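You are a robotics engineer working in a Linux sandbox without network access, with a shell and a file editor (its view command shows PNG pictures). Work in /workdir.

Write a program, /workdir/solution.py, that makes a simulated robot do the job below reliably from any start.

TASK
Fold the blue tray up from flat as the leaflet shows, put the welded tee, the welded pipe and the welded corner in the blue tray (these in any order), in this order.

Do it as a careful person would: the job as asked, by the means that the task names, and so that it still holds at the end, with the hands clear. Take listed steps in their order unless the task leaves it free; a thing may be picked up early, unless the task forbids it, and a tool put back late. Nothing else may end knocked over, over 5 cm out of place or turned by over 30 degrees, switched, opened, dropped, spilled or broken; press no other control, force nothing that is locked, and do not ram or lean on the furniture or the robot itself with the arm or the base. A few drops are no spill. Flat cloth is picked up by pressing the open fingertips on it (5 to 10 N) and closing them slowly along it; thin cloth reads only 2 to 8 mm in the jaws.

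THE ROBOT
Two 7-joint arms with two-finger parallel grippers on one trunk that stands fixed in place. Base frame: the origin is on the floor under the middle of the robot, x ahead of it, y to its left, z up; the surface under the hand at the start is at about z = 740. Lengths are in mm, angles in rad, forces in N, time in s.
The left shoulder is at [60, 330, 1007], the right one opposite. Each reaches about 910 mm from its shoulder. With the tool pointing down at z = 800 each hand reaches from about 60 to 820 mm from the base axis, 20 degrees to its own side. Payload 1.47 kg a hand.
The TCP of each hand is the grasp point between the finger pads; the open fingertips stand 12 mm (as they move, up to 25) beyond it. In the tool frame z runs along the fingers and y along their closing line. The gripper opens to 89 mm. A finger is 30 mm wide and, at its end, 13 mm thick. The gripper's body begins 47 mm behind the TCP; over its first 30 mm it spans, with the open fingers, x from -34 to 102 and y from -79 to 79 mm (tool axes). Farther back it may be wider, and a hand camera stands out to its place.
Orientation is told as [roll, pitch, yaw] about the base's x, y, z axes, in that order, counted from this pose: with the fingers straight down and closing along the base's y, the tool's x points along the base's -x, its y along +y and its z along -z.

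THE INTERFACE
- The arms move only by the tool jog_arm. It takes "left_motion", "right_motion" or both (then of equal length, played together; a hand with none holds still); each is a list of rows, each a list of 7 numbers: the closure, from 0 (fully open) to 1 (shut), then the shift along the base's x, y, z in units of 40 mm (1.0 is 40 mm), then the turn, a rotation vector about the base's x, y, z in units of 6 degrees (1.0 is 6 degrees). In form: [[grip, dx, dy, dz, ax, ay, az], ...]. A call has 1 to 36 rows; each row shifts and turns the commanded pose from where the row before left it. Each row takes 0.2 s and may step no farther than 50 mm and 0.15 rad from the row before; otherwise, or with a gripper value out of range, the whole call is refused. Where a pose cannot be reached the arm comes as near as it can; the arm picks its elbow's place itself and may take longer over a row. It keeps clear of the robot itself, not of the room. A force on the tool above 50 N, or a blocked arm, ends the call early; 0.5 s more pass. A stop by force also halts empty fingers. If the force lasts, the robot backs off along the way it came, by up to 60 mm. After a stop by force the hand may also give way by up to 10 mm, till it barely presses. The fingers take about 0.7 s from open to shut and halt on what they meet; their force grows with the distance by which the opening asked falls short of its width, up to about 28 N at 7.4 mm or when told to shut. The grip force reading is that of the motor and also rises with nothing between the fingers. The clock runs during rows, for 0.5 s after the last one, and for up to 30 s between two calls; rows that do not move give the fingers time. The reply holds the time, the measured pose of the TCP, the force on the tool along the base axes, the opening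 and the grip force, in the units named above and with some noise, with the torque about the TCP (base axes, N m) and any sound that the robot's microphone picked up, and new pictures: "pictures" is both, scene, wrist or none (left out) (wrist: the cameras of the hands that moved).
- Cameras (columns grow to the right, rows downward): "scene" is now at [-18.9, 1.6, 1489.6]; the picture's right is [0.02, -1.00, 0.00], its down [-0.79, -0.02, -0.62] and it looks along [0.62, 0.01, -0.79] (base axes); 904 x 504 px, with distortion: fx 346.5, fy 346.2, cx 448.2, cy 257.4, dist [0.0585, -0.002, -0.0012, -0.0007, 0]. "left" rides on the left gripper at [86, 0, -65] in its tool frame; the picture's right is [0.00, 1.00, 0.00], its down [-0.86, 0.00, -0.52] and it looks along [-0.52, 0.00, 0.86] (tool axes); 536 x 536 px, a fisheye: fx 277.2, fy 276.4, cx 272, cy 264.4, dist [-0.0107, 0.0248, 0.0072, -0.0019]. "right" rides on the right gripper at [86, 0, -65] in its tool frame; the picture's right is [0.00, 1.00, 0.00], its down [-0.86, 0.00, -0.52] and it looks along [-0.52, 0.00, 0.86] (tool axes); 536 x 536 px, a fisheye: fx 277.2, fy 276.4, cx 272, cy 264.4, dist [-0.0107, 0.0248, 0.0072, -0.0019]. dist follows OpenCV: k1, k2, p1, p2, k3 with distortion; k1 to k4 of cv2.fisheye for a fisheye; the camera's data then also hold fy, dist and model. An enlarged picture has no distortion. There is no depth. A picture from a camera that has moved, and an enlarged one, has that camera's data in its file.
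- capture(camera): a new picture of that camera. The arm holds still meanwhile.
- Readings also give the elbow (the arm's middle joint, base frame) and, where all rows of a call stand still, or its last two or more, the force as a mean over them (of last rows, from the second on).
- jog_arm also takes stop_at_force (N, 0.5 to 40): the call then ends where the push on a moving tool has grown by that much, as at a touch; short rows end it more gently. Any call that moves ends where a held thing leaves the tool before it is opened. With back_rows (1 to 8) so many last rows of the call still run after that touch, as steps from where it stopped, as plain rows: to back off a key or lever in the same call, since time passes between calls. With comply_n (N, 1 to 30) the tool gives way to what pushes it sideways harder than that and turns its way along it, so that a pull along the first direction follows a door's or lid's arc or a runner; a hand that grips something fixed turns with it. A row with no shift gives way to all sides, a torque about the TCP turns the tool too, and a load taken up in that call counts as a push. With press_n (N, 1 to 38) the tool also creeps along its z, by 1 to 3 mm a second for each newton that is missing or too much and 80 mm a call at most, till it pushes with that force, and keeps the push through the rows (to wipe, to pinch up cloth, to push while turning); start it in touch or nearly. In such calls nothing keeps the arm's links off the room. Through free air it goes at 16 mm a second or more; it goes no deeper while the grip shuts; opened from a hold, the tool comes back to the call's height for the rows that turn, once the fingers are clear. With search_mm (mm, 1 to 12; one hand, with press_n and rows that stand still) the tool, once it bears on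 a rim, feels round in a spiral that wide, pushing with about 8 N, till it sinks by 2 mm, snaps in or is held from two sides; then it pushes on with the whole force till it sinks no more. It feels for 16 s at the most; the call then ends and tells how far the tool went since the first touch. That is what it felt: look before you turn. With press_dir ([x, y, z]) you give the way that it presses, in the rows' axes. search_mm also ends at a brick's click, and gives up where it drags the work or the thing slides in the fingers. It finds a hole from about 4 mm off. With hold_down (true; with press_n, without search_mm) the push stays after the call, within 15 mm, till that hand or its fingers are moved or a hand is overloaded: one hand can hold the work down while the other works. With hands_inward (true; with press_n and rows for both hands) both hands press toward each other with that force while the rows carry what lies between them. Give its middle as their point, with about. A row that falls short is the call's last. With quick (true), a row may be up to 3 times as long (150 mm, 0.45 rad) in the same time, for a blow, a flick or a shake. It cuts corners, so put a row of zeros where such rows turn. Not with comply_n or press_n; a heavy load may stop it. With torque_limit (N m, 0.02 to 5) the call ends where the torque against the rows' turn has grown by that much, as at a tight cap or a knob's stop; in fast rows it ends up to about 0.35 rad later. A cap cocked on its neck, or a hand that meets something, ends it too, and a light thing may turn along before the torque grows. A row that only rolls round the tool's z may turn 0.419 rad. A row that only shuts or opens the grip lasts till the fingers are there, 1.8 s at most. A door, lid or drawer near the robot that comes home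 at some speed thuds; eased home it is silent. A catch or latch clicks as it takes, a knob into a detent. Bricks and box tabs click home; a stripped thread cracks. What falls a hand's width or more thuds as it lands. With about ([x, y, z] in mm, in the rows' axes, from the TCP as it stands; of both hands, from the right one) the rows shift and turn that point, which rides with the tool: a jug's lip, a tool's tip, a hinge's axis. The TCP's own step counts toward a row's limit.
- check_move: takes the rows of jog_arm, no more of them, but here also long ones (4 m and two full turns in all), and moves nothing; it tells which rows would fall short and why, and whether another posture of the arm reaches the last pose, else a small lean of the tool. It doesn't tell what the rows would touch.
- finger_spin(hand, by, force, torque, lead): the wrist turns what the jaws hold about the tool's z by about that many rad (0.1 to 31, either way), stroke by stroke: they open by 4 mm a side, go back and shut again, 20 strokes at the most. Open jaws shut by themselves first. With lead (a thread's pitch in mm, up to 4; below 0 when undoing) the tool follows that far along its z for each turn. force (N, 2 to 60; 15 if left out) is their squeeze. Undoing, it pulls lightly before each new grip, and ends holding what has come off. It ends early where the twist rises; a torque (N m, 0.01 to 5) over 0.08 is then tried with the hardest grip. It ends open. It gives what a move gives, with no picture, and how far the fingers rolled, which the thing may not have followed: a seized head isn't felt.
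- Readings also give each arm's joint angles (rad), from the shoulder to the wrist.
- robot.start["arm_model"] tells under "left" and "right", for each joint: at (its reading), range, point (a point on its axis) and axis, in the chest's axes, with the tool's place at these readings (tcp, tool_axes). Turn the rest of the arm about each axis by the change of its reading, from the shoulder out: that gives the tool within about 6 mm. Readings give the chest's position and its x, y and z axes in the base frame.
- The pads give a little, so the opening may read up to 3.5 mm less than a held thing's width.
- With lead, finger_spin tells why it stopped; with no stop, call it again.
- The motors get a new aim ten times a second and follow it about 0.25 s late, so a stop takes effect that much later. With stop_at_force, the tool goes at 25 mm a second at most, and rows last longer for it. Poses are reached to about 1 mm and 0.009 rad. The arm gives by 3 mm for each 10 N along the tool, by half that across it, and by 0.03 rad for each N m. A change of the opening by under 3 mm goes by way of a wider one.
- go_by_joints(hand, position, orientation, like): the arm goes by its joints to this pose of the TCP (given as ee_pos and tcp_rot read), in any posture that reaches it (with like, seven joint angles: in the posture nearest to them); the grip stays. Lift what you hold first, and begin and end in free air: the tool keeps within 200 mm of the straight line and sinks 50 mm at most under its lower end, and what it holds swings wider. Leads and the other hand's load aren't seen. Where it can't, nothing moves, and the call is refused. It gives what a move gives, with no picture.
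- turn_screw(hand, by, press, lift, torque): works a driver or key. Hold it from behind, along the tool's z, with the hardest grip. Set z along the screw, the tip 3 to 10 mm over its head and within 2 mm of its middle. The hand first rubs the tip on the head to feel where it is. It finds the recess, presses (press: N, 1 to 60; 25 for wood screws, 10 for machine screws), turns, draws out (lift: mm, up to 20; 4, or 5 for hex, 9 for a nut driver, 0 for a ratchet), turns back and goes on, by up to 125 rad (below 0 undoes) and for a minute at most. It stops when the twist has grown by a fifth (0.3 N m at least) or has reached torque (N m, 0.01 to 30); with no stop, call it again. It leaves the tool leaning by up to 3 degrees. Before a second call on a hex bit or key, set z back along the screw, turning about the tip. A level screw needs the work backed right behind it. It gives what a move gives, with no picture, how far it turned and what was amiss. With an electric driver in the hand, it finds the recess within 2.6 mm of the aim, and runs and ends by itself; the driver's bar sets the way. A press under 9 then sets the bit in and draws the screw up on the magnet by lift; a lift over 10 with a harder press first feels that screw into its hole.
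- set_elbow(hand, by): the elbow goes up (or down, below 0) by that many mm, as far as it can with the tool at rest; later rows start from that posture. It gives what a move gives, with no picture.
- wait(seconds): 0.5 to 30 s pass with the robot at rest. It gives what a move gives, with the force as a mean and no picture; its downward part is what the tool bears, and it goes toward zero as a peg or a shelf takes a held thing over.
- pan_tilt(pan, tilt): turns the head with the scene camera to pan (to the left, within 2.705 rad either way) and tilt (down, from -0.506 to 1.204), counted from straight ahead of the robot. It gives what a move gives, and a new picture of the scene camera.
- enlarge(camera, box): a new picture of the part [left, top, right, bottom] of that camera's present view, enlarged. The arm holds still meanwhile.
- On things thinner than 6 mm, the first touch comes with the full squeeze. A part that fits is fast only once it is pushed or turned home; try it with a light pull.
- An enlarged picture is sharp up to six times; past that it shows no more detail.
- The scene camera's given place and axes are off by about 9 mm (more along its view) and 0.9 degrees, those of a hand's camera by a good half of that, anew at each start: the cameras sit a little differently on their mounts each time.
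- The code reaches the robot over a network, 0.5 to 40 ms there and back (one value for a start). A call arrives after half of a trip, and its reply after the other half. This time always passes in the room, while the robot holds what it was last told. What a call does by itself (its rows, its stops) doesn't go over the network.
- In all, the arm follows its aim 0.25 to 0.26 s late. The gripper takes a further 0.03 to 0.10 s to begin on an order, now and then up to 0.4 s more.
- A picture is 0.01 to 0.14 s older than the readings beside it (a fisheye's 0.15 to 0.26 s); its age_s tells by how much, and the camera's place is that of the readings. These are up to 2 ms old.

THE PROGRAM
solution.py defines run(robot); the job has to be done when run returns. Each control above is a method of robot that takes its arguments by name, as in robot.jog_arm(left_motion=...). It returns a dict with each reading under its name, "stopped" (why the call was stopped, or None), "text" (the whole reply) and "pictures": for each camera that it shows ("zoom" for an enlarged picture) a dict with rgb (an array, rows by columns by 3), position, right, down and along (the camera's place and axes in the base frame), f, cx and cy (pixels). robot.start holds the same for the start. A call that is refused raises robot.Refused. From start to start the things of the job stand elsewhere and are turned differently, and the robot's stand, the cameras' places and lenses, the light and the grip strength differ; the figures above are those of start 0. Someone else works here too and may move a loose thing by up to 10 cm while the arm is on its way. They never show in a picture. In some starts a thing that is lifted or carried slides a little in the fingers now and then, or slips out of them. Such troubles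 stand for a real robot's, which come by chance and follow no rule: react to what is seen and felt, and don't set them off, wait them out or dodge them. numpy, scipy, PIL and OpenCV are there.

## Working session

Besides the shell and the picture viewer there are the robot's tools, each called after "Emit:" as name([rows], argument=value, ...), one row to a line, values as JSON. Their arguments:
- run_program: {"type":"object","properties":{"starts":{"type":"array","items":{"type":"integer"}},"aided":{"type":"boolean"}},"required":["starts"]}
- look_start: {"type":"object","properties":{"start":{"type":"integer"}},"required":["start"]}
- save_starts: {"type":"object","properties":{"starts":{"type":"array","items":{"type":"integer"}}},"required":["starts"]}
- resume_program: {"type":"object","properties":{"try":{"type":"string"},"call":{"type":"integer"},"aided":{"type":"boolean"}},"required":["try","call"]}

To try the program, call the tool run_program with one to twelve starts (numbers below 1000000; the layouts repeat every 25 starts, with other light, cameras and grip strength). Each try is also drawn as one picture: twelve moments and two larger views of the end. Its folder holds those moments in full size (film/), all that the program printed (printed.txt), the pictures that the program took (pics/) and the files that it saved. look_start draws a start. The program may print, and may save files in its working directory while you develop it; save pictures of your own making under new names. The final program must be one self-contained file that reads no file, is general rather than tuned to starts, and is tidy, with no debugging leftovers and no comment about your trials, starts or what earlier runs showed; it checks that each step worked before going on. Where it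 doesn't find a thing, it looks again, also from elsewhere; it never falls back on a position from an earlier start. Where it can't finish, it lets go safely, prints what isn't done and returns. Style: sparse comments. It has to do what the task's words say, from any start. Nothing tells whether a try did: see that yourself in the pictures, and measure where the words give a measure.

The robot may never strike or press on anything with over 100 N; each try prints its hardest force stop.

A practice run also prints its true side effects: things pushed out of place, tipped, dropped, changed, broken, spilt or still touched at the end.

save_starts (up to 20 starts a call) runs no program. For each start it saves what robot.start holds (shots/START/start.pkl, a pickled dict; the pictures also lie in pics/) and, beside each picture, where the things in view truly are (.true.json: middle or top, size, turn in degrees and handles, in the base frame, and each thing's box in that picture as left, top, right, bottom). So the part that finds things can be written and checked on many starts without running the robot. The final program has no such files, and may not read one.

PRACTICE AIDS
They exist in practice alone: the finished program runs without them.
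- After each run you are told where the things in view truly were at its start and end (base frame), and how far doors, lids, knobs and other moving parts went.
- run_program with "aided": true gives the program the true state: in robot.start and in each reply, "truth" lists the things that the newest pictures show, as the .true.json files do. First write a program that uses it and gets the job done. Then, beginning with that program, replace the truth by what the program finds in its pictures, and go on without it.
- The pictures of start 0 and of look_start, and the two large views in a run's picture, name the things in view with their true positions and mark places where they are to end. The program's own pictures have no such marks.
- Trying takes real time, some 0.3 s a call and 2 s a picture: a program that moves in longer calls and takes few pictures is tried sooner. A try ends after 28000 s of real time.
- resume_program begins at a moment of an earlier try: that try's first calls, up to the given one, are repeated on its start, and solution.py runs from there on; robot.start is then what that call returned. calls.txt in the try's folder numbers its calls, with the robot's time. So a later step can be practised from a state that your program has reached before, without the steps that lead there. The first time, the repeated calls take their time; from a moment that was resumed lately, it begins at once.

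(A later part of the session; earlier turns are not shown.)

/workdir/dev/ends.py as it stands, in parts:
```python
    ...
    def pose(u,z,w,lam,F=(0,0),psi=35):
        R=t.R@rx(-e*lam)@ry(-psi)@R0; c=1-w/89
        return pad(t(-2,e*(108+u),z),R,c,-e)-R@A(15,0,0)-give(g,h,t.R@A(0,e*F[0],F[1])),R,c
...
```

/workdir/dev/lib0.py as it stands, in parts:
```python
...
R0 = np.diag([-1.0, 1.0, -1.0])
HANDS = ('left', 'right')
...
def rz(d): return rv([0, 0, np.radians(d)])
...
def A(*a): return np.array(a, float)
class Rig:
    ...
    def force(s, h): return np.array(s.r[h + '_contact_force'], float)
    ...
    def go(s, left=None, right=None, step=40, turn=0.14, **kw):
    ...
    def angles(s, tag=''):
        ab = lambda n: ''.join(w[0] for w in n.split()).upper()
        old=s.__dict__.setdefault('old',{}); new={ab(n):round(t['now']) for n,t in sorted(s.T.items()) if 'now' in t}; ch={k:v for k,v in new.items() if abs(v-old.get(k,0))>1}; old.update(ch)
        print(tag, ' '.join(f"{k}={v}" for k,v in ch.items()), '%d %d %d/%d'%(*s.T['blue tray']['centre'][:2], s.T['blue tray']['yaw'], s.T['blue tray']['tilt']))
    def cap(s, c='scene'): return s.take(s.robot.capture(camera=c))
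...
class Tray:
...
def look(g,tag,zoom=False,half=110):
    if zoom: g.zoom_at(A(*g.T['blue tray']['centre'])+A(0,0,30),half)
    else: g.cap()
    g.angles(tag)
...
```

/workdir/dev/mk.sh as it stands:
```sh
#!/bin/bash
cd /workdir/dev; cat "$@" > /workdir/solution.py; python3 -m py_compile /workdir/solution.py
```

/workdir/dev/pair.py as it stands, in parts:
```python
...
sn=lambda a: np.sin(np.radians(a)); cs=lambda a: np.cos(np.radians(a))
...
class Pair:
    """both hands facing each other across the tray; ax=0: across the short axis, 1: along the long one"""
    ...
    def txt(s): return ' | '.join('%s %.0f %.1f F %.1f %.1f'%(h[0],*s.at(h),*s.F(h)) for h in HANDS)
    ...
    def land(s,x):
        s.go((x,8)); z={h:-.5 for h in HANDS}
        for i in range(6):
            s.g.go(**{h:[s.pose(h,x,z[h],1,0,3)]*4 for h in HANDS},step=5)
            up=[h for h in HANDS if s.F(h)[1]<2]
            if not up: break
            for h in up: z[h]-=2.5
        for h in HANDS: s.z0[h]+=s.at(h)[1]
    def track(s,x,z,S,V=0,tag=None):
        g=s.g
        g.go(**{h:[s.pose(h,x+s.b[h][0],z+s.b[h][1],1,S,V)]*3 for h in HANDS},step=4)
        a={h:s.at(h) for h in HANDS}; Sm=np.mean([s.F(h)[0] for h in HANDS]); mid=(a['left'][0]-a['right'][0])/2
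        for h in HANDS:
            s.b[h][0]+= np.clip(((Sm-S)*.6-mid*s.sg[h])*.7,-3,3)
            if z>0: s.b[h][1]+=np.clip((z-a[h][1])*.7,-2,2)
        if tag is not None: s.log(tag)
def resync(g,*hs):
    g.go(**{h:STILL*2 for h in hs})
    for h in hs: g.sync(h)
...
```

```bash
cd /workdir; cat dev/clear.py dev/pair.py
```

```text
BOXES=[((-29,29),(-50,50),(-100,-47)),((-38,38),(-50,50),(-215,-100)),((-8,8),(-81,81),(-100,-36)),((68,104),(-16,16),(-104,-60)),((25,70),(-6,6),(-130,-90)),((-67,-30),(-22,22),(-145,-95)),((-15,15),(-14,14),(-47,24.5))]
_B=np.array(BOXES,float)
_P=np.vstack([np.array(np.meshgrid(*[np.linspace(a,b,max(2,int((b-a)/12)+1)) for a,b in bx])).reshape(3,-1).T for bx in BOXES])
def gap(a,b):
    X=((_P@a[1].T+a[0])-b[0])@b[1]
    d=np.maximum(np.maximum(_B[None,:,:,0]-X[:,None],X[:,None]-_B[None,:,:,1]),0)
    return np.linalg.norm(d,axis=2).min()
_jog=Rig.go
def _go(s,left=None,right=None,**kw):
    p={h:list(s.cmd[h]) for h in HANDS}; keep=dict(s.cmd),dict(s.grip)
    m={h:s.rows(h,w,kw.get('step',40),kw.get('turn',.14)) for h,w in (('left',left),('right',right)) if w}
    s.cmd,s.grip=keep; worst=1e9
    for i in range(max(len(v) for v in m.values())):
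        for h,v in m.items():
            if i<len(v): p[h]=[p[h][0]+40*np.array(v[i][1:4]),rv(np.radians(6*np.array(v[i][4:])))@p[h][1]]
        if np.linalg.norm(p['left'][0]-p['right'][0])<330: worst=min(worst,gap(p['left'],p['right']))
    if worst<15: print('   !! hand gap %.0f'%worst)
    return _jog(s,left=left,right=right,**kw)
Rig.go=_go
STILL=[(None,)]
OTHER={'left':'right','right':'left'}
sn=lambda a: np.sin(np.radians(a)); cs=lambda a: np.cos(np.radians(a))
UP=A(0,0,1)
JC=A(.5,.74,1.66,2.08,5.5,1.77,0)*1e-6
def give(g,h,F):
    m=ARM[h]; q=g.r[h+'_joint angles']; R=np.eye(3); t=np.zeros(3); js=[]
    for p,a,a0,a1 in zip(m['point'],m['axis'],m['at'],q):
        p=R@p+t; a=R@a; js.append((p,a)); Q=rv(a*(a1-a0)); R=Q@R; t=Q@(t-p)+p
    z=R@np.array(m['tool_axes'][2]); tip=R@m['tcp']+t+24*z
    J=np.array([np.cross(a,tip-p) for p,a in js]).T
    return (J@np.diag(JC)@J.T+.16*np.outer(z,z)+.04*np.eye(3))@F
class Pair:
    """both hands facing each other across the tray; ax=0: across the short axis, 1: along the long one"""
    def __init__(s,g,t,ax):
        s.g=g; s.t=t; s.ax=ax; s.z0={h:0. for h in HANDS}; s.sg={'right':-1,'left':1}
        s.u={h:t.R[:,ax]*s.sg[h] for h in HANDS}
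        s.B={h:t.R@rz(0 if ax==0 else 90*s.sg[h])@R0 for h in HANDS}
        s.b={h:A(0,0) for h in HANDS}
    def R(s,h,lean,side=0): return rv(-s.u[h]*np.radians(side))@rv(np.cross(UP,s.u[h])*np.radians(lean))@s.B[h]
    def off(s,h): return A(-15*np.sign(s.B[h][:,0]@s.u[h]),0,24.5)
    def pose(s,h,x,z,lean=1,S=0,V=0,side=0):
        R=s.R(h,lean,side)
        return s.t.c+s.u[h]*x+UP*(z+s.z0[h])-R@s.off(h)-give(s.g,h,s.u[h]*S+UP*V),R,1
    def go(s,*way,**kw): return s.g.go(**{h:[s.pose(h,*w) for w in way] for h in HANDS},**kw)
    def at(s,h):
        d=s.g.pos(h)+s.g.rot(h)@s.off(h)-s.t.c
        return d@s.u[h],d[2]-s.z0[h]
    def F(s,h): f=s.g.force(h); return f@s.u[h],f[2]
    def txt(s): return ' | '.join('%s %.0f %.1f F %.1f %.1f'%(h[0],*s.at(h),*s.F(h)) for h in HANDS)
    def log(s,tag,pic=0):
        if pic: s.g.zoom_at(s.t(0,0,40),120)
        else: s.g.cap('right'); s.g.cap('left')
        s.g.angles(f"{tag} {s.txt()} |")
    def land(s,x):
        s.go((x,8)); z={h:-.5 for h in HANDS}
        for i in range(6):
            s.g.go(**{h:[s.pose(h,x,z[h],1,0,3)]*4 for h in HANDS},step=5)
            up=[h for h in HANDS if s.F(h)[1]<2]
            if not up: break
            for h in up: z[h]-=2.5
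        for h in HANDS: s.z0[h]+=s.at(h)[1]
    def track(s,x,z,S,V=0,tag=None):
        g=s.g
        g.go(**{h:[s.pose(h,x+s.b[h][0],z+s.b[h][1],1,S,V)]*3 for h in HANDS},step=4)
        a={h:s.at(h) for h in HANDS}; Sm=np.mean([s.F(h)[0] for h in HANDS]); mid=(a['left'][0]-a['right'][0])/2
        for h in HANDS:
            s.b[h][0]+= np.clip(((Sm-S)*.6-mid*s.sg[h])*.7,-3,3)
            if z>0: s.b[h][1]+=np.clip((z-a[h][1])*.7,-2,2)
        if tag is not None: s.log(tag)
def resync(g,*hs):
    g.go(**{h:STILL*2 for h in hs})
    for h in hs: g.sync(h)
def drag(g,h,to,yaw=0,n=10):
    t=Tray(g); R=t.R@R0
    g.mv(h,(pad(t(0,0,80),R,0,0),R,0),(pad(t(0,0,8),R,0,0),))
    g.mv(h,(pad(t(0,0,1),R,0,0),),*STILL*3,step=4)
    for i in range(3):
        p=g.cmd[h][0]
        r=g.mv(h,*STILL*3,(A(*to,p[2]),rz(yaw)@R0),*STILL*2,step=10,turn=.05,press_n=n,press_dir=[0,0,-1])
        if not r['stopped']: break
    g.sync(h); g.mv(h,(g.cmd[h][0]+A(0,0,90),)); resync(g,h); look(g,'drag')
def lift_pair(p,hinge,S0,steps,verbose=False):
    g=p.g; e=hinge+63
    g.go(left=[p.pose('left',e+12,110)]); g.go(right=[p.pose('right',e+12,110)]); p.go((e+12,30)); resync(g,*HANDS); p.land(e+12)
    p.go((e+2,0,1,0,1.5),step=4)
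    p.track(e,0,S0,1.5,0 if verbose else None); p.track(e,7,S0,0,1 if verbose else None)
    for th,S,V in steps:
        p.track(hinge+63*cs(th),63*sn(th)-th/15,S,V,tag=th if verbose or th==steps[-1][0] else None)
    x,z=hinge+63*cs(th),63*sn(th)
    p.go((x-1,z-4),(e+8,z-6),(e+10,2),step=6); look(g,'rel')
def over(p,w,top,fence,force=0):
    g=p.g; h=OTHER[w]
    def edge(th,S,drop): return p.pose(w,66.5+63*cs(th)+1.5*sn(th)-.65*S,63*sn(th)-drop,1,S,2,min(12,max(0,th-22)/3))
    def tip(th,rho,S,lean,V=0): return p.pose(w,68+rho*cs(th)-.65*S,1.5+rho*sn(th),lean,S,V,12)
    g.mv(h,p.pose(h,*fence),step=10)
    g.mv(w,edge(11,0,10),step=6)
    g.mv(w,*[edge(*a) for a in ((14,9,11),(22,13,12),(32,11,13),(44,8,14),(56,6,15),(68,5,16),(80,4,16),(90,4,16))],step=4)
    g.mv(w,*[tip(th,47,4*sn(th),(th-90)*.3,-5*cs(th)) for th in np.linspace(97,top,6)],*STILL*2,step=4,turn=.06); p.log('top')
    if force: g.mv(w,tip(150,47,3,15,force),*STILL*2,step=2); p.log('forced')
    g.take(g.robot.wait(seconds=30))
    g.mv(w,*[tip(th,50,0,10) for th in (120,105,90)],p.pose(w,100,45,10,0,0,12),step=8)
def long_walls(g):
    t=Tray(g); p=Pair(g,t,0)
    lift_pair(p,66.5,12,((7,24,0),(14,24,1),(22,23,4),(31,18,5)))
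    t.c[:2]=Tray(g).c[:2]
    over(p,'left',140,(128,1,1))
    g.cap('left'); t.c[:2]=Tray(g).c[:2]
    g.mv('left',p.pose('left',90,8,8,0,0,12))
    over(p,'right',140,(69,2,8,0,0,12),25)
    g.mv('left',p.pose('left',95,10,4,0,0,12))
    p.go((100,120,1,0,0,12)); look(g,'long')
def hold(g,h,t,y,n=20):
    R=t.R@R0
    g.mv(h,(pad(t(0,y,110),R,.2,0),R,.2),(pad(t(0,y,12),R,.2,0),)); resync(g,h)
    g.mv(h,(pad(t(0,y,3),R,.2,0),),(pad(t(0,y,3),R,.2,0)-give(g,h,UP*n),),*STILL*3,step=4); print('hold',g.force(h))
def ears(g,w,top=150):
    h=OTHER[w]; e=1 if w=='left' else -1
    g.cap(); t=Tray(g); R=t.R@rx(-12*e)@R0
    g.go(**{w:[(pad(t(0,e*170,120),R,1,0),R,1)]}); hold(g,h,t,-e*90,16); resync(g,w)
    for s in (-1,1):
        def P(a,z=22,gap=0):
            n=15*abs(cs(a))+8*abs(sn(a))+1.5+gap
            return (pad(t(s*(66.5-45*sn(a)+n*cs(a)),e*(105+45*cs(a)+n*sn(a)),z),R,1,0),)
        g.mv(w,P(0,100,24),P(0,22,24))
        g.mv(w,*[P(a) for a in range(0,91,15)],step=8)
        g.mv(w,*[P(a) for a in np.linspace(102,top,6)],*STILL*2,step=8)
        g.mv(w,*[P(a) for a in (140,120,100,80,60)],P(55,22,5),step=10); g.mv(w,P(55,100,5))
    g.mv(h,(pad(t(0,-e*90,4),t.R@R0,.2,0),),step=5); g.mv(h,(pad(t(0,-e*90,120),t.R@R0,.2,0),)); resync(g,h); look(g,'ears',1)
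def ends_lift(g):
    g.cap(); t=Tray(g); p=Pair(g,t,1)
    lift_pair(p,176,9,((7,14,0),(14,14,1),(24,13,2),(35,13,5),(47,12,8)))
    p.go((250,130))
def grip_wall(g,h):
    g.cap(); t=Tray(g); e=1 if h=='left' else -1
    R=t.R@rx(-e*8)@rz(90*e)@R0
    g.mv(h,(t(68,e*58,140),R,.5)); resync(g,h)
    g.mv(h,(t(68,e*58,48),),(t(66.5,e*58,48),None,1),*STILL*4,step=20); look(g,'grip %.1f'%g.r[h+'_gripper_width'])
def let_go(g,h):
    g.mv(h,(None,None,.55),*STILL*3); g.mv(h,(g.cmd[h][0]+UP*100,))
def nudge(g,w):
    g.cap(); t=Tray(g); e=1 if w=='left' else -1; R=t.R@rz(90*e)@R0
    P=lambda x,z: (pad(t(x,e*85,z),R,1,0),R,1)
    g.mv(w,P(-108,130),P(-108,45)); g.mv(w,P(-73,45),P(-90,45),step=4); g.mv(w,P(-108,45),P(-108,130)); look(g,'nudge')
def end_up(g,w):
    g.cap(); t=Tray(g); p=Pair(g,t,1)
    def tip(ga,drop,S,lean=1): return p.pose(w,108+121*cs(ga),121*sn(ga)-drop,lean,S)
    g.mv(w,p.pose(w,252,130),p.pose(w,252,20)); resync(g,w); g.mv(w,p.pose(w,250,1),p.pose(w,238,1),step=6)
    for seg in (((8,12,3),(15,14,4),(22,16,4)),((30,20,3),(40,24,3)),((50,28,2.5),(60,30,2,5),(72,30,2,10)),((84,28,2,15),(95,26,2,20),(105,25,2,25))):
        g.mv(w,*[tip(*a) for a in seg],*STILL*2,step=6,turn=.06); g.cap(w); g.angles(f'{seg[-1][0]} {g.force(w)}')
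    g.mv(w,p.pose(w,150,100,20),p.pose(w,200,100,10),p.pose(w,215,150,1),step=15); look(g,'rest',1)
def roll(g,h):
    g.cap(); t=Tray(g); e=1 if h=='left' else -1
    def pose(u,z,w,lam,F=(0,0)):
        R=t.R@rx(-e*lam)@R0; c=1-w/89
        return pad(t(0,e*(108+u),z),R,c,-e)-give(g,h,t.R@A(0,e*F[0],F[1])),R,c
    def at(ph,th,lam,V,slack=0,d=38):
        b=th+np.interp(ph,(0,45,90),(20,35,90))
        u,z=63.5*cs(th)+7*cs(b)-d*cs(ph)-1.5*sn(ph),1.5+63.5*sn(th)+7*sn(b)-d*sn(ph)+1.5*cs(ph)
        w=(1.5+z*cs(th)/sn(th)-u)/(cs(lam)+sn(lam)*cs(th)/sn(th))
        return pose(u,z,w+slack,lam,(0,V))
    def log(tag,pic=0):
        g.cap(h)
        if pic: g.zoom_at(t(0,e*60,40),80)
        g.angles(f"{tag} {g.force(h)} w {g.r[h+'_gripper_width']}")
    g.mv(h,pose(105,150,62,0),pose(105,75,62,30)); resync(g,h)
    g.mv(h,pose(45,85,62,30),pose(10,96,62,30),pose(-20,100,62,30,(2,1)),at(-30,90,30,3,14),*STILL*2,step=8); log(-30)
    g.mv(h,at(-15,90,30,4,12),at(0,89,30,4,4),*STILL*2,step=4); log(0,1)
    for a in ((10,85,27,4),(25,85,22,4),(40,85,15,3),(55,86,8,2),(70,88,3,1),(85,90,0,1)):
        g.mv(h,at(*a),*STILL*2,step=3,turn=.04); log(a[0],a[0] in (40,70))
        if np.linalg.norm(g.force(h))>25: break
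    else:
        g.mv(h,(None,None,1),*STILL*4); log('shut',1)
    g.mv(h,(None,None,.5),*STILL*3); g.mv(h,(g.cmd[h][0]+UP*110,)); log('free',1)
LOG=[]
_go2=Rig.go
def _go3(s,**kw):
    r=_go2(s,**kw)
    if not r['stopped'] and 'press_n' not in kw:
        for h in HANDS:
            if kw.get(h): LOG.append(dict(h=h,cmd=s.cmd[h],pos=s.pos(h),rot=s.rot(h),F=s.force(h),T=np.array(s.r[h+'_torque']),q=np.array(s.r[h+'_joint angles']),t=s.r['clock']))
        pickle.dump((LOG,ARM,s.r['chest position'],s.r['chest axes']),open('log.pkl','wb'))
    return r
Rig.go=_go3
```

```bash
cd /workdir; cut -c1-220 dev/ends.py; cat dev/e13.py dev/e14.py dev/e15.py dev/e16.py
```

```text
ARM={'left': {'at': [0.68644, -0.26372, -0.24016, 1.9998, -0.06301, 1.39853, -2.67629], 'range': [[-3.05433, 3.05433], [-2.02458, 2.05949], [-3.05433, 3.05433], [-0.05236, 3.15905], [-3.05433, 3.05433], [-1.65806, 3.1066
def dirn(a): return A(cs(a),sn(a))
def pin(g,h,t,n=20,y=30,lean=24):
    e=1 if h=='left' else -1; R=t.R@rx(-e*lean)@R0
    P=lambda z: t(0,e*y,z)-R@A(0,e*8,24.5)
    g.mv(h,(P(130),R,1)); g.mv(h,(P(14),)); resync(g,h)
    g.mv(h,(P(3),),(P(3)-give(g,h,UP*n),),*STILL*3,step=4); print('pin',g.force(h))
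    return P
def chain(th,al,d):
    return A(0,1.5)+63.5*dirn(th)+7*dirn(th+(al-th)*np.interp(al-th,(90,180),(.28,.5)))+d*dirn(al)
def brace(g,h,t):
    e=1 if h=='left' else -1; R=t.R@rx(-e*8)@rz(90*e)@R0
    P=lambda z,w,n=0: (pad(t(0,e*106,z+2),R,1-w/89,0)-give(g,h,UP*n),R,1-w/89)
    g.mv(h,P(130,89)); g.mv(h,P(75,89)); resync(g,h)
    g.mv(h,P(64,89,6),*STILL*2,step=4); look(g,f'touch {g.force(h)}')
    for z,w,n in ((63,84,8),(62,78,10),(61,72,12),(60,66,16)):
        g.mv(h,P(z,w,n),*STILL*3,step=4); look(g,f'brace {g.force(h)} {g.pos(h)[2]+tiplen(1-w/89)-740:.1f}',w==66)
def roll(g,h,t,T=10):
    e=1 if h=='left' else -1
    def pose(u,z,w,lam,F=(0,0),psi=35):
        R=t.R@rx(-e*lam)@ry(-psi)@R0; c=1-w/89
        return pad(t(-2,e*(108+u),z),R,c,-e)-R@A(15,0,0)-give(g,h,t.R@A(0,e*F[0],F[1])),R,c
    def push(th,al,lam,S=3,psi=0):
        u,z=chain(th,al,60.5)+1.5*dirn(al-90)-11*dirn(max(al,90-lam))+T*dirn(-lam)
        return pose(u,max(z,1),62,lam,(S,0),psi)
    def at(th,al,lam,V=0,slack=0,d=38,psi=35):
        u,z=chain(th,al,d)+1.5*dirn(al-90)
        w=(1.5+z*cs(th)/sn(th)-u)/(cs(lam)+sn(lam)*cs(th)/sn(th))
        return pose(u,z,min(w+slack,62),lam,(0,V),psi)
    def log(tag,pic=0):
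        g.cap(h)
        if pic: g.zoom_at(t(0,e*60,40),80)
        g.angles(f"{tag} z {g.pos(h)[2]-740:.1f} {g.force(h)} w {g.r[h+'_gripper_width']}")
    g.mv(h,pose(155,130,62,0,psi=0),pose(155,20,62,0,psi=0)); resync(g,h)
    g.mv(h,pose(153,1,62,0,psi=0),push(0,12,0,0),push(0,20,0,5),push(0,30,0,5),push(0,42,0,4),push(0,55,0),push(1,70,0),*STILL*2,step=6); log(70)
    g.mv(h,push(10,80,0,3,6),push(20,90,3,3,12),push(35,106,10,3,20),*STILL*2,step=6,turn=.08); log(106)
    g.mv(h,push(50,122,18,2,28),push(65,139,25,2,35),push(74,150,30,1,35),at(82,165,30,1,8,39),*STILL*2,step=6,turn=.08); log(165,1)
    for a in ((84,180,30,2,2),(85,192,27,3),(85,205,22,4),(85,220,15,3),(86,235,8,2),(88,250,3,1,0,40),(90,262,0,1,0,42)):
        g.mv(h,at(*a),*STILL*2,step=3,turn=.04); log(a[1],a[1] in (205,))
        if np.linalg.norm(g.force(h))>25: break
    else:
        P=lambda z,w,n=0: pose(-3.5-w/2,z,w,0,(0,n))
        g.mv(h,P(22,11),*STILL*3,step=3); log('w11',1)
        for z in (16,12,9,6,3,0,-3,-6):
            g.mv(h,P(z,11),*STILL*2,step=2); log(z)
            if g.force(h)[2]>30: break
        g.mv(h,(None,None,1),*STILL*4); log('shut',1)
    g.mv(h,(g.cmd[h][0]+UP*5,),(None,None,.5),*STILL*3); g.mv(h,(g.cmd[h][0]+UP*110,)); log('free',1)
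def tuck(g,w,t,y=70,to=93):
    e=1 if w=='left' else -1; R=t.R@rx(-e*10)@R0
    for s in (1,-1):
        P=lambda a,z=48: (pad(t(s*(68+15+60*cs(a)),e*y,z),R,1,0),R,1)
        g.mv(w,P(55,110),P(55)); g.mv(w,P(to),*STILL,step=6); g.mv(w,P(75),step=2); g.mv(w,P(60),P(60,110)); look(g,'tuck')
def run(robot):
    g = Rig(robot); g.cap('left')
    drag(g,'left',(490,50))
    long_walls(g)
    g.mv('right',(A(420,-150,900),)); ears(g,'left'); ears(g,'right')
    ends_lift(g)
    grip_wall(g,'right'); nudge(g,'left'); end_up(g,'left'); roll(g,'left')
def run(robot):
    g = Rig(robot); g.cap(); t=Tray(g); look(g,'start')
    roll(g,'left',t)
def run(robot):
    g = Rig(robot); g.cap(); t=Tray(g); look(g,'start'); h='left'; e=1
    def log(tag,pic=0):
        g.cap(h)
        if pic: g.zoom_at(t(0,e*100,40),50)
        g.angles(f"{tag} z {g.pos(h)[2]-740:.1f} {g.force(h)} w {g.r[h+'_gripper_width']} {g.r[h+'_grasp_force']}")
    g.mv(h,(None,None,1-6/89),*STILL*4); log('pinch')
    for i in range(12):
        r=g.mv(h,(g.cmd[h][0]-UP*2.5,),*STILL*2,step=2); log(i)
        if g.force(h)[2]>36 or r['stopped']: break
    log('pressed',1)
    g.mv(h,(None,None,1),*STILL*4); log('shut')
    g.mv(h,(None,None,.8),*STILL*3); log('open')
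    g.mv(h,(g.cmd[h][0]+UP*20,),(None,None,.5),*STILL*3); g.mv(h,(g.cmd[h][0]+UP*110,)); log('free',1)
def run(robot):
    g = Rig(robot); h='left'
    g.go(left=[(A(400,420,1000),)],right=[(A(400,-420,1000),)])
    g.cap(); g.angles('start')
    def tray():
        t=g.T['blue tray']; return A(*t['centre'][:2],740),(t['yaw']-90+90)%180-90
    def slide(off,shift,turn,n=10,step=3,k=8):
        c,a=tray(); R=rz(a)@R0; p=c+rz(a)@A(0,off,0)
        g.mv(h,(pad(p+UP*80,R,0,0),R,0),(pad(p+UP*14,R,0,0),)); resync(g,h); F=UP*n; dz=0
        for f in np.r_[0,np.linspace(0,1,k+1)]:
            Q=rz(a+turn*f); P=pad(c+A(*shift,0)*f+Q@A(0,off,3+dz),Q@R0,0,0)
            g.mv(h,(P-give(g,h,F),Q@R0),step=step,turn=.025); m=g.force(h); F=A(*(.5*F[:2]+.5*m[:2]),n); dz+=np.clip((m[2]-n)*.2,-2,2)
            g.cap(h); print(g.r['clock'],m,g.r[h+'_torque'][2],g.pos(h),*tray())
        g.mv(h,(g.pos(h)+A(0,0,2),),step=4); g.mv(h,(g.cmd[h][0]+A(0,0,90),)); resync(g,h); g.cap(); print('want',c+A(*shift,0),a+turn,'got',tray())
    slide(0,(-100,0),0,28)
    slide(0,(0,0),-20,12,k=4)
    slide(0,(0,30),0,12,k=3)
```

```bash
cd /workdir; cat dev/top.py; ls pics shots/8 shots/8/pics; python3 - <<'E'
import json
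d=json.load(open('shots/8/pics/000_scene.true.json'))
for t in d['things']: print({k:v for k,v in t.items() if k!='box'})
E
```

```text
import sys,pickle,json,glob
exec(open('/workdir/dev/lib0.py').read())
ims=[]
for s in range(12):
    d=pickle.load(open(f'/workdir/shots/{s}/start.pkl','rb')); c=d['pictures']['scene']
    xs=np.arange(1000,280,-2.6); ys=np.arange(680,-680,-2.6)
    X,Y=np.meshgrid(xs,ys,indexing='ij'); uv=project(c,np.c_[X.ravel(),Y.ravel(),np.full(X.size,741)]).astype('f4').reshape(*X.shape,2)
    im=cv2.remap(c['rgb'],uv[...,0],uv[...,1],cv2.INTER_CUBIC)
    P=lambda x,y:(int((680-y)/2.6),int((1000-x)/2.6))
    for x in (400,500,600,700): cv2.line(im,P(x,680),P(x,640),(255,255,0),1); cv2.putText(im,str(x),P(x,640),0,.35,(255,255,0))
    T={t['name']:t for t in json.load(open(glob.glob(f'/workdir/shots/{s}/pics/*scene.true.json')[0]))['things']}
    line=[s,np.round(d['head pan, tilt'],2)]
    for n,t in T.items():
        if n.startswith('welded'): cv2.circle(im,P(*t['centre'][:2]),12,(255,0,0),1)
        if n.startswith('welded') or n=='blue tray': line+=[n.split()[1],[int(v) for v in t['centre']],int(t['yaw'])]
    print(*line)
    cv2.rectangle(im,P(505+130,50+165),P(505-130,50-165),(0,255,0),1); cv2.rectangle(im,P(505+66,50+290),P(505-66,50-290),(0,255,0),1)
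    cv2.putText(im,str(s),(5,20),0,.7,(255,255,0),2); ims.append(im)
cv2.imwrite('/workdir/pics/m.png',np.vstack([np.hstack(ims[i:i+3]) for i in range(0,12,3)])[...,::-1])
pics:
m.png

shots/8:
pics
start.pkl

shots/8/pics:
000_left.json
000_left.png
000_left.true.json
000_right.json
000_right.png
000_right.true.json
000_scene.json
000_scene.png
000_scene.true.json
{'name': 'blue tray', 'centre': [591.0, 93.0, 747.0], 'size': [216.0, 133.0, 3.0], 'yaw': 152.0, 'tilt': 2, 'foot_top_z': [740.0, 753.0]}
{'name': 'welded tee', 'centre': [625.0, 297.0, 758.0], 'size': [56.0, 40.0, 36.0], 'yaw': -92.0, 'tilt': 0, 'foot_top_z': [740.0, 776.0]}
{'name': 'blue tray inside', 'top': [589.0, 89.0, 748.0], 'size': [172.0, 106.0], 'yaw': 152.0}
{'name': 'welded pipe', 'centre': [433.0, -477.0, 760.0], 'size': [33.0, 33.0, 40.0], 'yaw': 106.0, 'tilt': 0, 'foot_top_z': [740.0, 780.0]}
{'name': 'welded corner', 'centre': [765.0, -255.0, 758.0], 'size': [40.0, 40.0, 36.0], 'yaw': 69.0, 'tilt': 0, 'foot_top_z': [740.0, 776.0]}
{'name': 'blue tray right wall top', 'centre': [436.0, 174.0, 753.0], 'moves': 'turns', 'axis': [0.46, 0.89, 0.01], 'pivot': [439.0, 172.0, 753.0], 'now': -0.1, 'shut_open': [90.0, 0.0]}
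{'name': 'blue tray right inner wall', 'centre': [406.0, 190.0, 754.0], 'handles': [[385.0, 200.0, 755.0]], 'moves': 'turns', 'axis': [0.46, 0.89, 0.01], 'pivot': [433.0, 175.0, 753.0], 'now': -0.0, 'shut_open': [90.0, 0.0]}
{'name': 'blue tray right outer wall', 'centre': [467.0, 157.0, 752.0], 'moves': 'turns', 'axis': [0.46, 0.89, 0.01], 'pivot': [495.0, 143.0, 751.0], 'now': -0.5, 'shut_open': [90.0, 0.0]}
{'name': 'blue tray right back ear', 'centre': [426.0, 69.0, 751.0], 'handles': [[407.0, 84.0, 752.0]], 'moves': 'turns', 'axis': [0.46, 0.89, 0.0], 'pivot': [452.0, 54.0, 750.0], 'now': 0.1, 'shut_open': [90.0, 0.0]}
{'name': 'blue tray right front ear', 'centre': [516.0, 241.0, 752.0], 'handles': [[493.0, 249.0, 753.0]], 'moves': 'turns', 'axis': [0.46, 0.89, -0.02], 'pivot': [544.0, 229.0, 751.0], 'now': -0.2, 'shut_open': [90.0, 0.0]}
{'name': 'blue tray back wall', 'centre': [545.0, 6.0, 746.0], 'moves': 'turns', 'axis': [-0.89, 0.46, 0.04], 'pivot': [560.0, 34.0, 746.0], 'now': 0.5, 'shut_open': [90.0, 0.0]}
{'name': 'blue tray front wall', 'centre': [636.0, 180.0, 747.0], 'moves': 'turns', 'axis': [0.89, -0.46, -0.04], 'pivot': [622.0, 151.0, 747.0], 'now': -1.7, 'shut_open': [90.0, 0.0]}
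{'name': 'blue tray left back ear', 'centre': [665.0, -56.0, 742.0], 'handles': [[689.0, -63.0, 742.0]], 'moves': 'turns', 'axis': [-0.46, -0.89, 0.0], 'pivot': [638.0, -44.0, 742.0], 'now': 2.0, 'shut_open': [90.0, 0.0]}
```

View /workdir/shots/8/pics/000_scene.png

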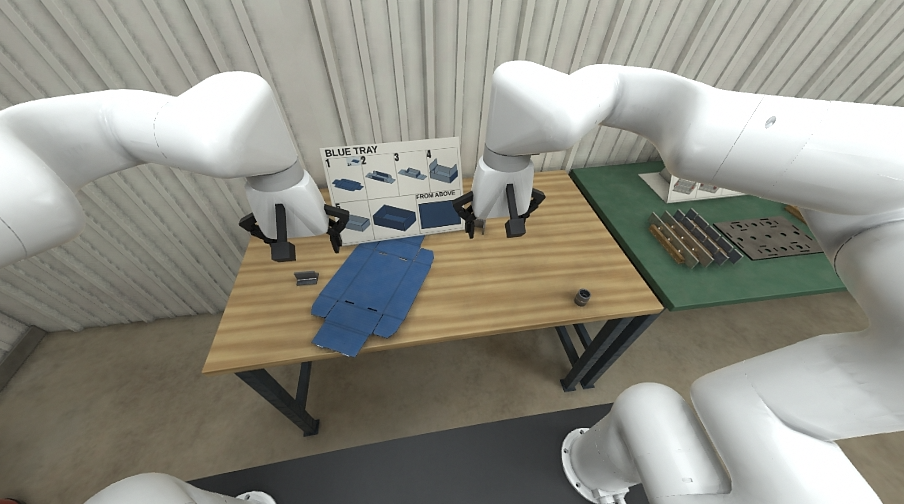

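```bash
cd /workdir; python3 dev/top.py
```

```text
0 [0.  0.9] tray [618, -36, 743] 74 tee [564, 298, 758] 31 pipe [548, -401, 760] -156 corner [609, -439, 758] -97
1 [0.1 0.9] tray [490, -21, 741] 111 tee [536, 366, 758] -142 pipe [636, -309, 760] 87 corner [560, -297, 758] 6
2 [-0.2  0.9] tray [664, 166, 741] -86 tee [454, 110, 758] 80 pipe [439, -338, 760] -121 corner [540, -497, 758] -152
3 [-0.2  0.9] tray [519, -134, 742] -4 tee [482, 81, 758] -62 pipe [589, -378, 760] -43 corner [481, -468, 758] -128
4 [0.1 0.9] tray [575, 10, 743] 139 tee [548, 291, 758] 26 pipe [502, -254, 760] 11 corner [681, -272, 758] -160
5 [-0.2  0.9] tray [489, -87, 741] 101 tee [577, 295, 758] 6 pipe [373, -415, 760] -38 corner [615, -352, 758] -101
6 [0.1 0.9] tray [556, 55, 741] -80 tee [615, 410, 758] -4 pipe [709, -259, 760] -1 corner [825, -222, 758] 88
7 [0.  0.9] tray [565, 71, 741] -92 tee [566, 444, 758] -146 pipe [515, -297, 760] 98 corner [431, -246, 758] -140
8 [-0.2  0.8] tray [591, 93, 747] 152 tee [625, 297, 758] -92 pipe [433, -477, 760] 106 corner [765, -255, 758] 69
9 [0.3 0.9] tray [564, 167, 742] -134 tee [512, 396, 758] -21 pipe [649, -130, 760] -80 corner [604, -58, 758] -148
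10 [0.1 0.9] tray [578, 138, 741] -104 tee [518, 382, 758] -28 pipe [634, -127, 760] -81 corner [664, -217, 758] -113
11 [0.2 0.9] tray [574, 167, 741] 61 tee [449, 365, 758] 39 pipe [635, -192, 760] -94 corner [433, -64, 758] 144
```

View /workdir/pics/m.png

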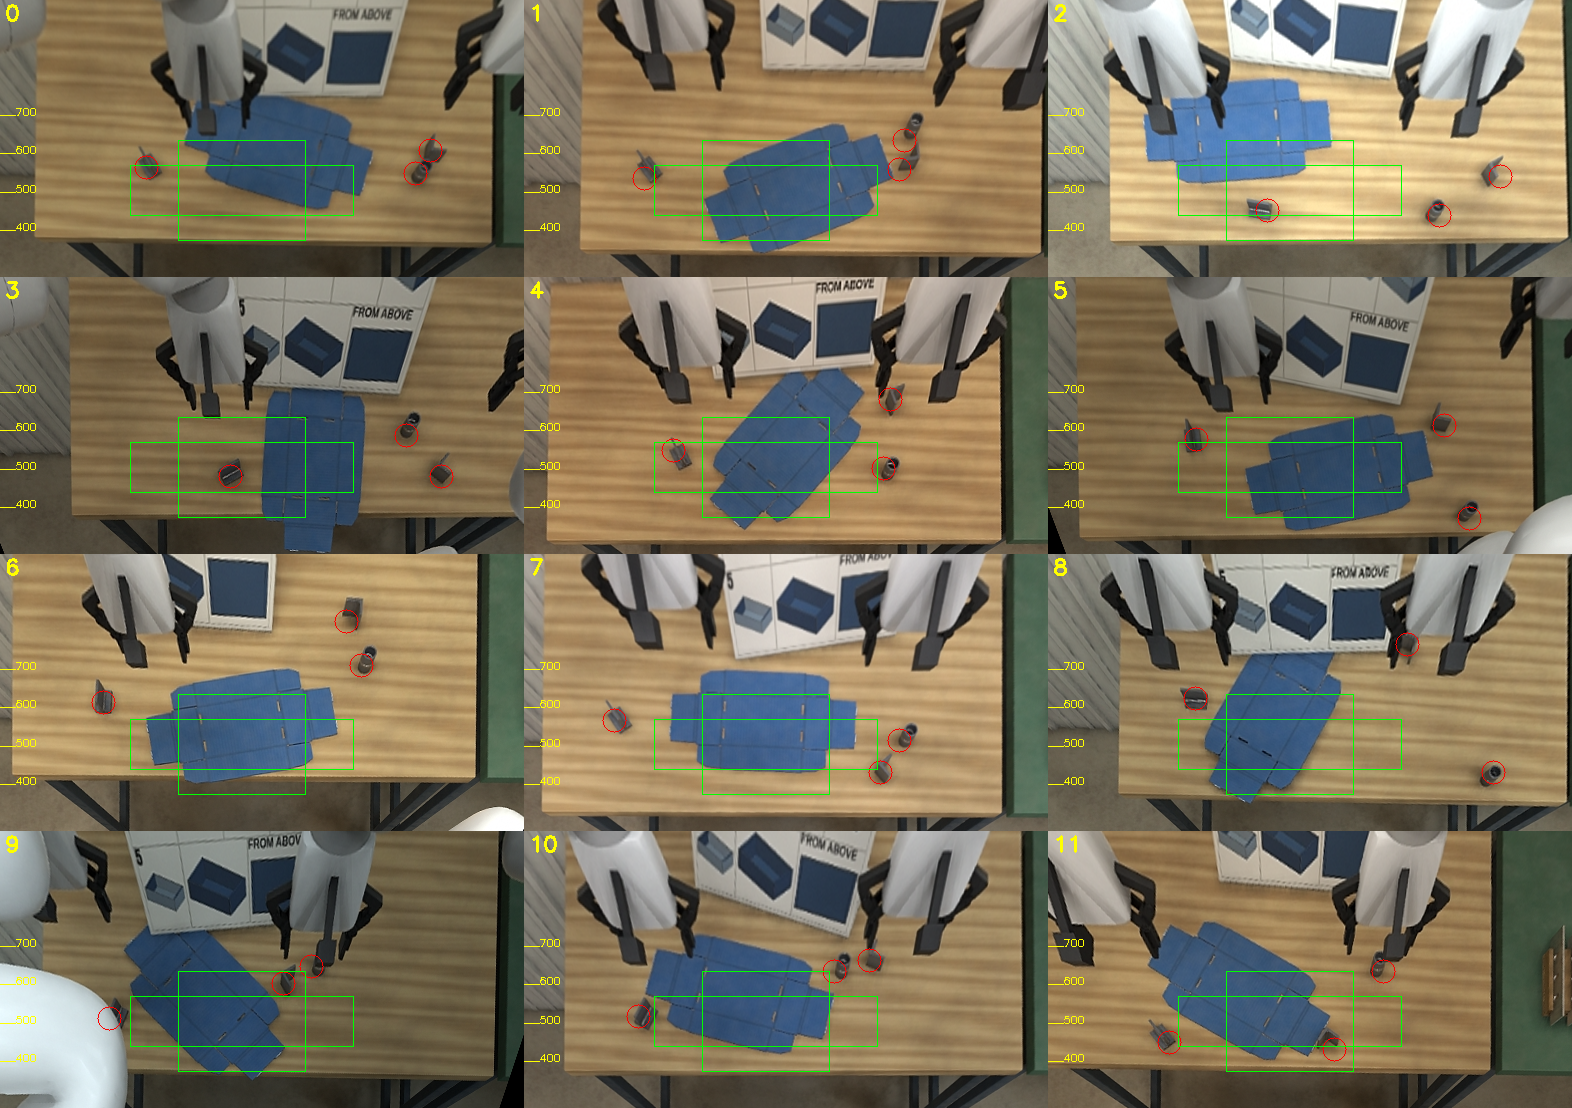

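```bash
cd /workdir; cat > dev/e17.py <<'E'
def carry(g,goal,pull):
    g.cap(); t=Tray(g); a0=t.a
    ax=0 if abs(a0)>35 else 1
    be=(a0 if ax==0 else a0+90)%180
    e=129.5 if ax==0 else 239
    S=15 if ax==0 else 9
    p=Pair(g,t,ax); c0=t.c.copy()
    off=rz(be)@A(0,40,0) if ax==0 else A(0,0,0)
    def put(c,turn):
        t.c=c+rz(turn)@off
        for h in HANDS:
            p.u[h]=rz(be+turn)@A(p.sg[h],0,0); p.B[h]=rz(be+turn-(180 if h=='right' else 0))@R0
    put(c0,0)
    p.go((e+14,110)); p.go((e+14,20)); resync(g,*HANDS); p.land(e+14)
    p.go((e+2,0,1,0,1.5),step=4)
    for i in range(3): p.track(e,0,S,2); print(p.txt())
    c1=c0-A(pull,0,0); n=int(pull/25)+1; m=int(max(abs(a0)/12,np.linalg.norm(goal-c1[:2])/40))+1
    for c,turn in [(c0+(c1-c0)*f,0) for f in np.linspace(0,1,n+1)[1:]]+[(c1+(A(*goal,740)-c1)*f,-a0*f) for f in np.linspace(0,1,m+1)[1:]]:
        put(c,turn)
        g.go(**{h:[p.pose(h,e+p.b[h][0],0,1,S,2)] for h in HANDS},step=6,turn=.04)
        p.track(e,0,S,2); g.cap('left'); g.cap('right'); g.angles(f'{c[:2]} {a0+turn:.0f} {p.txt()} {g.force("left")} {g.force("right")}')
    p.go((e+10,2),step=5); p.go((e+10,120)); look(g,'done')
def run(robot):
    g = Rig(robot); g.cap(); t=Tray(g)
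    far=t.c[0]+max(239*abs(sn(t.a))+63*abs(cs(t.a)),150*abs(sn(t.a))+130*abs(cs(t.a)))
    carry(g,A(520,t.c[1]*.6),max(20,far-710))
E
dev/mk.sh lib0.py clear.py pair.py ends.py e17.py
```

```text
(no output)
```

Emit:
run_program(starts=[8,0], aided=true)

```text
start 8: the program ran to its end; ended at 50 s after 58 calls; force stops 0; side effects: none; picture: runs/038_start8/film.png
truly, at the start (base frame, mm): blue tray middle [591.0, 93.0, 747.0], turned 152.0 degrees; welded tee middle [625.0, 297.0, 758.0], turned -92.0 degrees; blue tray inside top [589.0, 89.0, 748.0], turned 152.0 degrees; welded pipe middle [433.0, -477.0, 760.0], turned 106.0 degrees; welded corner middle [765.0, -255.0, 758.0], turned 69.0 degrees; blue tray right wall top middle [436.0, 174.0, 753.0], turned to -0.1 degrees (shut 90.0, open 0.0); blue tray right inner wall middle [406.0, 190.0, 754.0], turned to -0.0 degrees (shut 90.0, open 0.0); blue tray right outer wall middle [467.0, 157.0, 752.0], turned to -0.5 degrees (shut 90.0, open 0.0); blue tray right back ear middle [426.0, 69.0, 751.0], turned to 0.1 degrees (shut 90.0, open 0.0); blue tray right front ear middle [516.0, 241.0, 752.0], turned to -0.2 degrees (shut 90.0, open 0.0); blue tray back wall middle [545.0, 6.0, 746.0], turned to 0.5 degrees (shut 90.0, open 0.0); blue tray front wall middle [636.0, 180.0, 747.0], turned to -1.7 degrees (shut 90.0, open 0.0); blue tray left back ear middle [665.0, -56.0, 742.0], turned to 2.0 degrees (shut 90.0, open 0.0)
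truly, at the end (base frame, mm): blue tray middle [518.0, 72.0, 747.0], turned 90.0 degrees; welded tee middle [626.0, 299.0, 758.0], turned -91.0 degrees; blue tray inside top [514.0, 72.0, 748.0], turned 90.0 degrees; welded pipe middle [433.0, -477.0, 760.0], turned 106.0 degrees; blue tray back wall middle [420.0, 72.0, 746.0], turned to 0.6 degrees (shut 90.0, open 0.0); blue tray front wall middle [616.0, 73.0, 747.0], turned to -1.5 degrees (shut 90.0, open 0.0); blue tray right back ear middle [421.0, 207.0, 752.0], turned to 0.1 degrees (shut 90.0, open 0.0); blue tray right front ear middle [614.0, 208.0, 753.0], turned to -0.2 degrees (shut 90.0, open 0.0); blue tray left back ear middle [422.0, -63.0, 742.0], turned to 2.0 degrees (shut 90.0, open 0.0); blue tray left front ear middle [616.0, -62.0, 743.0], turned to 2.6 degrees (shut 90.0, open 0.0); blue tray right outer wall middle [517.0, 212.0, 752.0], turned to -0.5 degrees (shut 90.0, open 0.0); blue tray right wall top middle [517.0, 247.0, 754.0], turned to -0.2 degrees (shut 90.0, open 0.0); blue tray left outer wall middle [519.0, -67.0, 743.0], turned to 3.3 degrees (shut 90.0, open 0.0); blue tray right inner wall middle [517.0, 281.0, 755.0], turned to -0.0 degrees (shut 90.0, open 0.0); blue tray left wall top middle [519.0, -102.0, 744.0], turned to 0.3 degrees (shut 90.0, open 0.0); blue tray left inner wall middle [519.0, -137.0, 744.0], turned to -0.2 degrees (shut 90.0, open 0.0)
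truly, parts that move: blue tray right wall top turns from 90 (shut) to 0 (open) degrees: -0.1 at the start, -0.2 to -0.1 on the way, -0.2 at the end; blue tray right inner wall turns from 90 (shut) to 0 (open) degrees: -0 at the start, -0 to -0 on the way, -0 at the end; blue tray right outer wall turns from 90 (shut) to 0 (open) degrees: -0.5 at the start, -0.9 to -0.2 on the way, -0.5 at the end; blue tray right back ear turns from 90 (shut) to 0 (open) degrees: 0.1 at the start, 0.1 to 0.1 on the way, 0.1 at the end; blue tray right front ear turns from 90 (shut) to 0 (open) degrees: -0.2 at the start, -0.2 to -0.2 on the way, -0.2 at the end; blue tray back wall turns from 90 (shut) to 0 (open) degrees: 0.5 at the start, -0.2 to 0.6 on the way, 0.6 at the end; blue tray front wall turns from 90 (shut) to 0 (open) degrees: -1.7 at the start, -1.9 to -1.3 on the way, -1.5 at the end; blue tray left back ear turns from 90 (shut) to 0 (open) degrees: 2 at the start, 1.6 to 6.7 on the way, 2 at the end
l 130 -0.3 F 17.6 1.8 | r 129 0.2 F 17.7 2.4
l 130 -0.3 F 16.1 2.6 | r 129 0.5 F 16.0 2.5
l 130 -0.4 F 15.6 3.3 | r 129 0.3 F 16.3 2.1
[566.7  93. ] 62 l 129 -0.3 F 14.2 3.8 | r 130 1.2 F 15.3 2.1 [ 7.9 11.9  3.8] [ -7.4 -13.4   2.1] LBE=3 LFE=3 LOW=4 557 97 151/3
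[542.4  93. ] 62 l 129 -0.3 F 13.7 3.4 | r 129 2.3 F 15.2 1.6 [ 7.4 11.6  3.4] [ -6.3 -13.9   1.6] FW=-2 533 97 151/4
[518.  93.] 62 l 130 -0.2 F 14.0 2.8 | r 129 0.8 F 14.4 0.4 [ 9.7 10.7  2.8] [ -6.7 -12.8   0.4]  509 98 151/3
[493.7  93. ] 62 l 130 -0.4 F 14.2 0.6 | r 129 1.3 F 16.9 5.5 [ 8.1 11.8  0.6] [ -8.3 -14.7   5.5]  484 99 151/4
[469.4  93. ] 62 l 129 -0.2 F 13.5 6.0 | r 130 1.0 F 14.1 0.3 [ 6.9 11.6  6. ] [ -6.8 -12.3   0.3]  460 98 152/4
[477.8  86.8] 52 l 131 -0.4 F 15.1 8.2 | r 128 1.5 F 13.1 0.9 [ 7.  13.7  8.2] [-8.9 -9.6  0.9]  468 96 142/4
[486.3  80.6] 41 l 129 -0.5 F 17.6 4.2 | r 129 0.7 F 14.6 1.6 [11.  14.2  4.2] [-10.4 -10.3   1.6] LBE=5 LFE=5 LOW=6 478 91 132/5
[494.7  74.4] 31 l 129 -0.6 F 16.6 5.5 | r 129 1.4 F 15.0 2.6 [12.7 11.   5.5] [-12.5  -8.3   2.6]  487 86 121/5
[503.1  68.2] 21 l 129 -0.4 F 15.6 6.3 | r 129 1.1 F 12.8 1.7 [13.9  7.3  6.3] [-11.8  -4.9   1.7]  498 82 111/6
[511.6  62. ] 10 l 128 -0.5 F 12.1 7.6 | r 130 1.5 F 12.8 2.0 [11.2  5.8  7.6] [-12.4  -3.4   2. ] LFE=7 LOW=8 508 77 101/7
[520.   55.8] 0 l 128 -0.6 F 13.9 5.4 | r 130 0.6 F 13.9 -0.1 [13.9  3.2  5.4] [-13.9  -0.1  -0.1] LBE=7 519 71 91/7
done LBE=2 LFE=2 LOW=3 518 72 90/2

start 0: the program ran to its end; ended at 30 s after 34 calls; force stops 0; side effects: none; picture: runs/038_start0/film.png
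truly, at the start (base frame, mm): blue tray middle [618.0, -36.0, 743.0], turned 74.0 degrees; welded tee middle [564.0, 298.0, 758.0], turned 31.0 degrees; blue tray inside top [614.0, -35.0, 744.0], turned 74.0 degrees; welded pipe middle [548.0, -401.0, 760.0], turned -156.0 degrees; welded corner middle [609.0, -439.0, 758.0], turned -97.0 degrees; blue tray right back ear middle [562.0, 120.0, 742.0], turned to 0.4 degrees (shut 90.0, open 0.0); blue tray back wall middle [524.0, -9.0, 742.0], turned to 0.0 degrees (shut 90.0, open 0.0); blue tray right outer wall middle [656.0, 99.0, 742.0], turned to 0.2 degrees (shut 90.0, open 0.0); blue tray right wall top middle [666.0, 133.0, 742.0], turned to 0.0 degrees (shut 90.0, open 0.0); blue tray left back ear middle [488.0, -139.0, 743.0], turned to -0.0 degrees (shut 90.0, open 0.0); blue tray right inner wall middle [675.0, 166.0, 742.0], turned to 0.0 degrees (shut 90.0, open 0.0); blue tray left inner wall middle [561.0, -237.0, 744.0], turned to -0.0 degrees (shut 90.0, open 0.0); blue tray left outer wall middle [580.0, -171.0, 744.0], turned to -0.3 degrees (shut 90.0, open 0.0); blue tray right front ear middle [748.0, 68.0, 743.0], turned to 1.5 degrees (shut 90.0, open 0.0); blue tray left wall top middle [571.0, -204.0, 744.0], turned to -0.0 degrees (shut 90.0, open 0.0); blue tray front wall middle [713.0, -62.0, 743.0], turned to 0.3 degrees (shut 90.0, open 0.0)
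truly, at the end (base frame, mm): blue tray middle [520.0, -21.0, 743.0], turned 90.0 degrees; welded tee middle [564.0, 298.0, 758.0], turned 31.0 degrees; blue tray inside top [516.0, -21.0, 744.0], turned 90.0 degrees; welded pipe middle [548.0, -401.0, 760.0], turned -156.0 degrees; welded corner middle [609.0, -439.0, 758.0], turned -97.0 degrees; blue tray left inner wall middle [521.0, -230.0, 744.0], turned to -0.0 degrees (shut 90.0, open 0.0); blue tray right inner wall middle [519.0, 188.0, 743.0], turned to 0.1 degrees (shut 90.0, open 0.0); blue tray left wall top middle [521.0, -196.0, 744.0], turned to -0.0 degrees (shut 90.0, open 0.0); blue tray right wall top middle [520.0, 154.0, 743.0], turned to 0.1 degrees (shut 90.0, open 0.0); blue tray left outer wall middle [521.0, -161.0, 744.0], turned to -0.0 degrees (shut 90.0, open 0.0); blue tray right outer wall middle [520.0, 119.0, 742.0], turned to 0.8 degrees (shut 90.0, open 0.0); blue tray right front ear middle [616.0, 114.0, 743.0], turned to 1.4 degrees (shut 90.0, open 0.0); blue tray left front ear middle [617.0, -156.0, 744.0], turned to -0.0 degrees (shut 90.0, open 0.0); blue tray left back ear middle [424.0, -156.0, 743.0], turned to -0.0 degrees (shut 90.0, open 0.0); blue tray right back ear middle [423.0, 113.0, 742.0], turned to 0.4 degrees (shut 90.0, open 0.0); blue tray front wall middle [618.0, -21.0, 743.0], turned to 0.1 degrees (shut 90.0, open 0.0)
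truly, parts that move: blue tray right back ear turns from 90 (shut) to 0 (open) degrees: 0.4 at the start, 0.4 to 0.4 on the way, 0.4 at the end; blue tray back wall turns from 90 (shut) to 0 (open) degrees: 0 at the start, 0 to 0.1 on the way, 0.1 at the end; blue tray right outer wall turns from 90 (shut) to 0 (open) degrees: 0.2 at the start, -0.2 to 0.8 on the way, 0.8 at the end; blue tray right wall top turns from 90 (shut) to 0 (open) degrees: 0 at the start, 0 to 0.2 on the way, 0.1 at the end; blue tray left back ear turns from 90 (shut) to 0 (open) degrees: -0 at the start, -0 to -0 on the way, -0 at the end; blue tray right inner wall turns from 90 (shut) to 0 (open) degrees: 0 at the start, 0 to 0.2 on the way, 0.1 at the end; blue tray left inner wall turns from 90 (shut) to 0 (open) degrees: -0 at the start, -0 to -0 on the way, -0 at the end; blue tray left outer wall turns from 90 (shut) to 0 (open) degrees: -0.3 at the start, -0.6 to -0 on the way, -0 at the end
l 239 -0.0 F 11.0 -0.2 | r 238 -0.3 F 8.0 2.8
l 239 -0.0 F 9.8 1.5 | r 238 -0.3 F 8.3 3.1
l 239 -0.1 F 9.0 1.8 | r 239 -0.2 F 7.9 1.3
[593.2 -36. ] -16 l 238 -0.1 F 11.0 1.5 | r 239 -0.3 F 9.8 1.3 [ 4.1 10.3  1.5] [-2.5 -9.5  1.3]  594 -37 74/0
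[568.5 -36. ] -16 l 238 -0.2 F 9.4 0.8 | r 240 -0.0 F 7.7 -0.3 [3.6 8.7 0.8] [-1.8 -7.5 -0.3]  569 -37 74/0
[543.7 -36. ] -16 l 238 -0.2 F 9.8 1.3 | r 240 -0.2 F 9.7 0.2 [3.9 9.1 1.3] [-2.  -9.5  0.2]  545 -37 74/0
[531.8 -28.8] -8 l 238 -0.1 F 7.2 0.2 | r 240 -0.1 F 10.7 3.4 [2.1 7.  0.2] [ -2.8 -10.4   3.4]  532 -30 82/0
[520.  -21.6] 0 l 239 1.1 F 7.0 0.7 | r 239 -0.3 F 9.5 1.7 [0.1 7.  0.7] [-0.3 -9.5  1.7]  520 -21 90/1
done  520 -21 90/1
```

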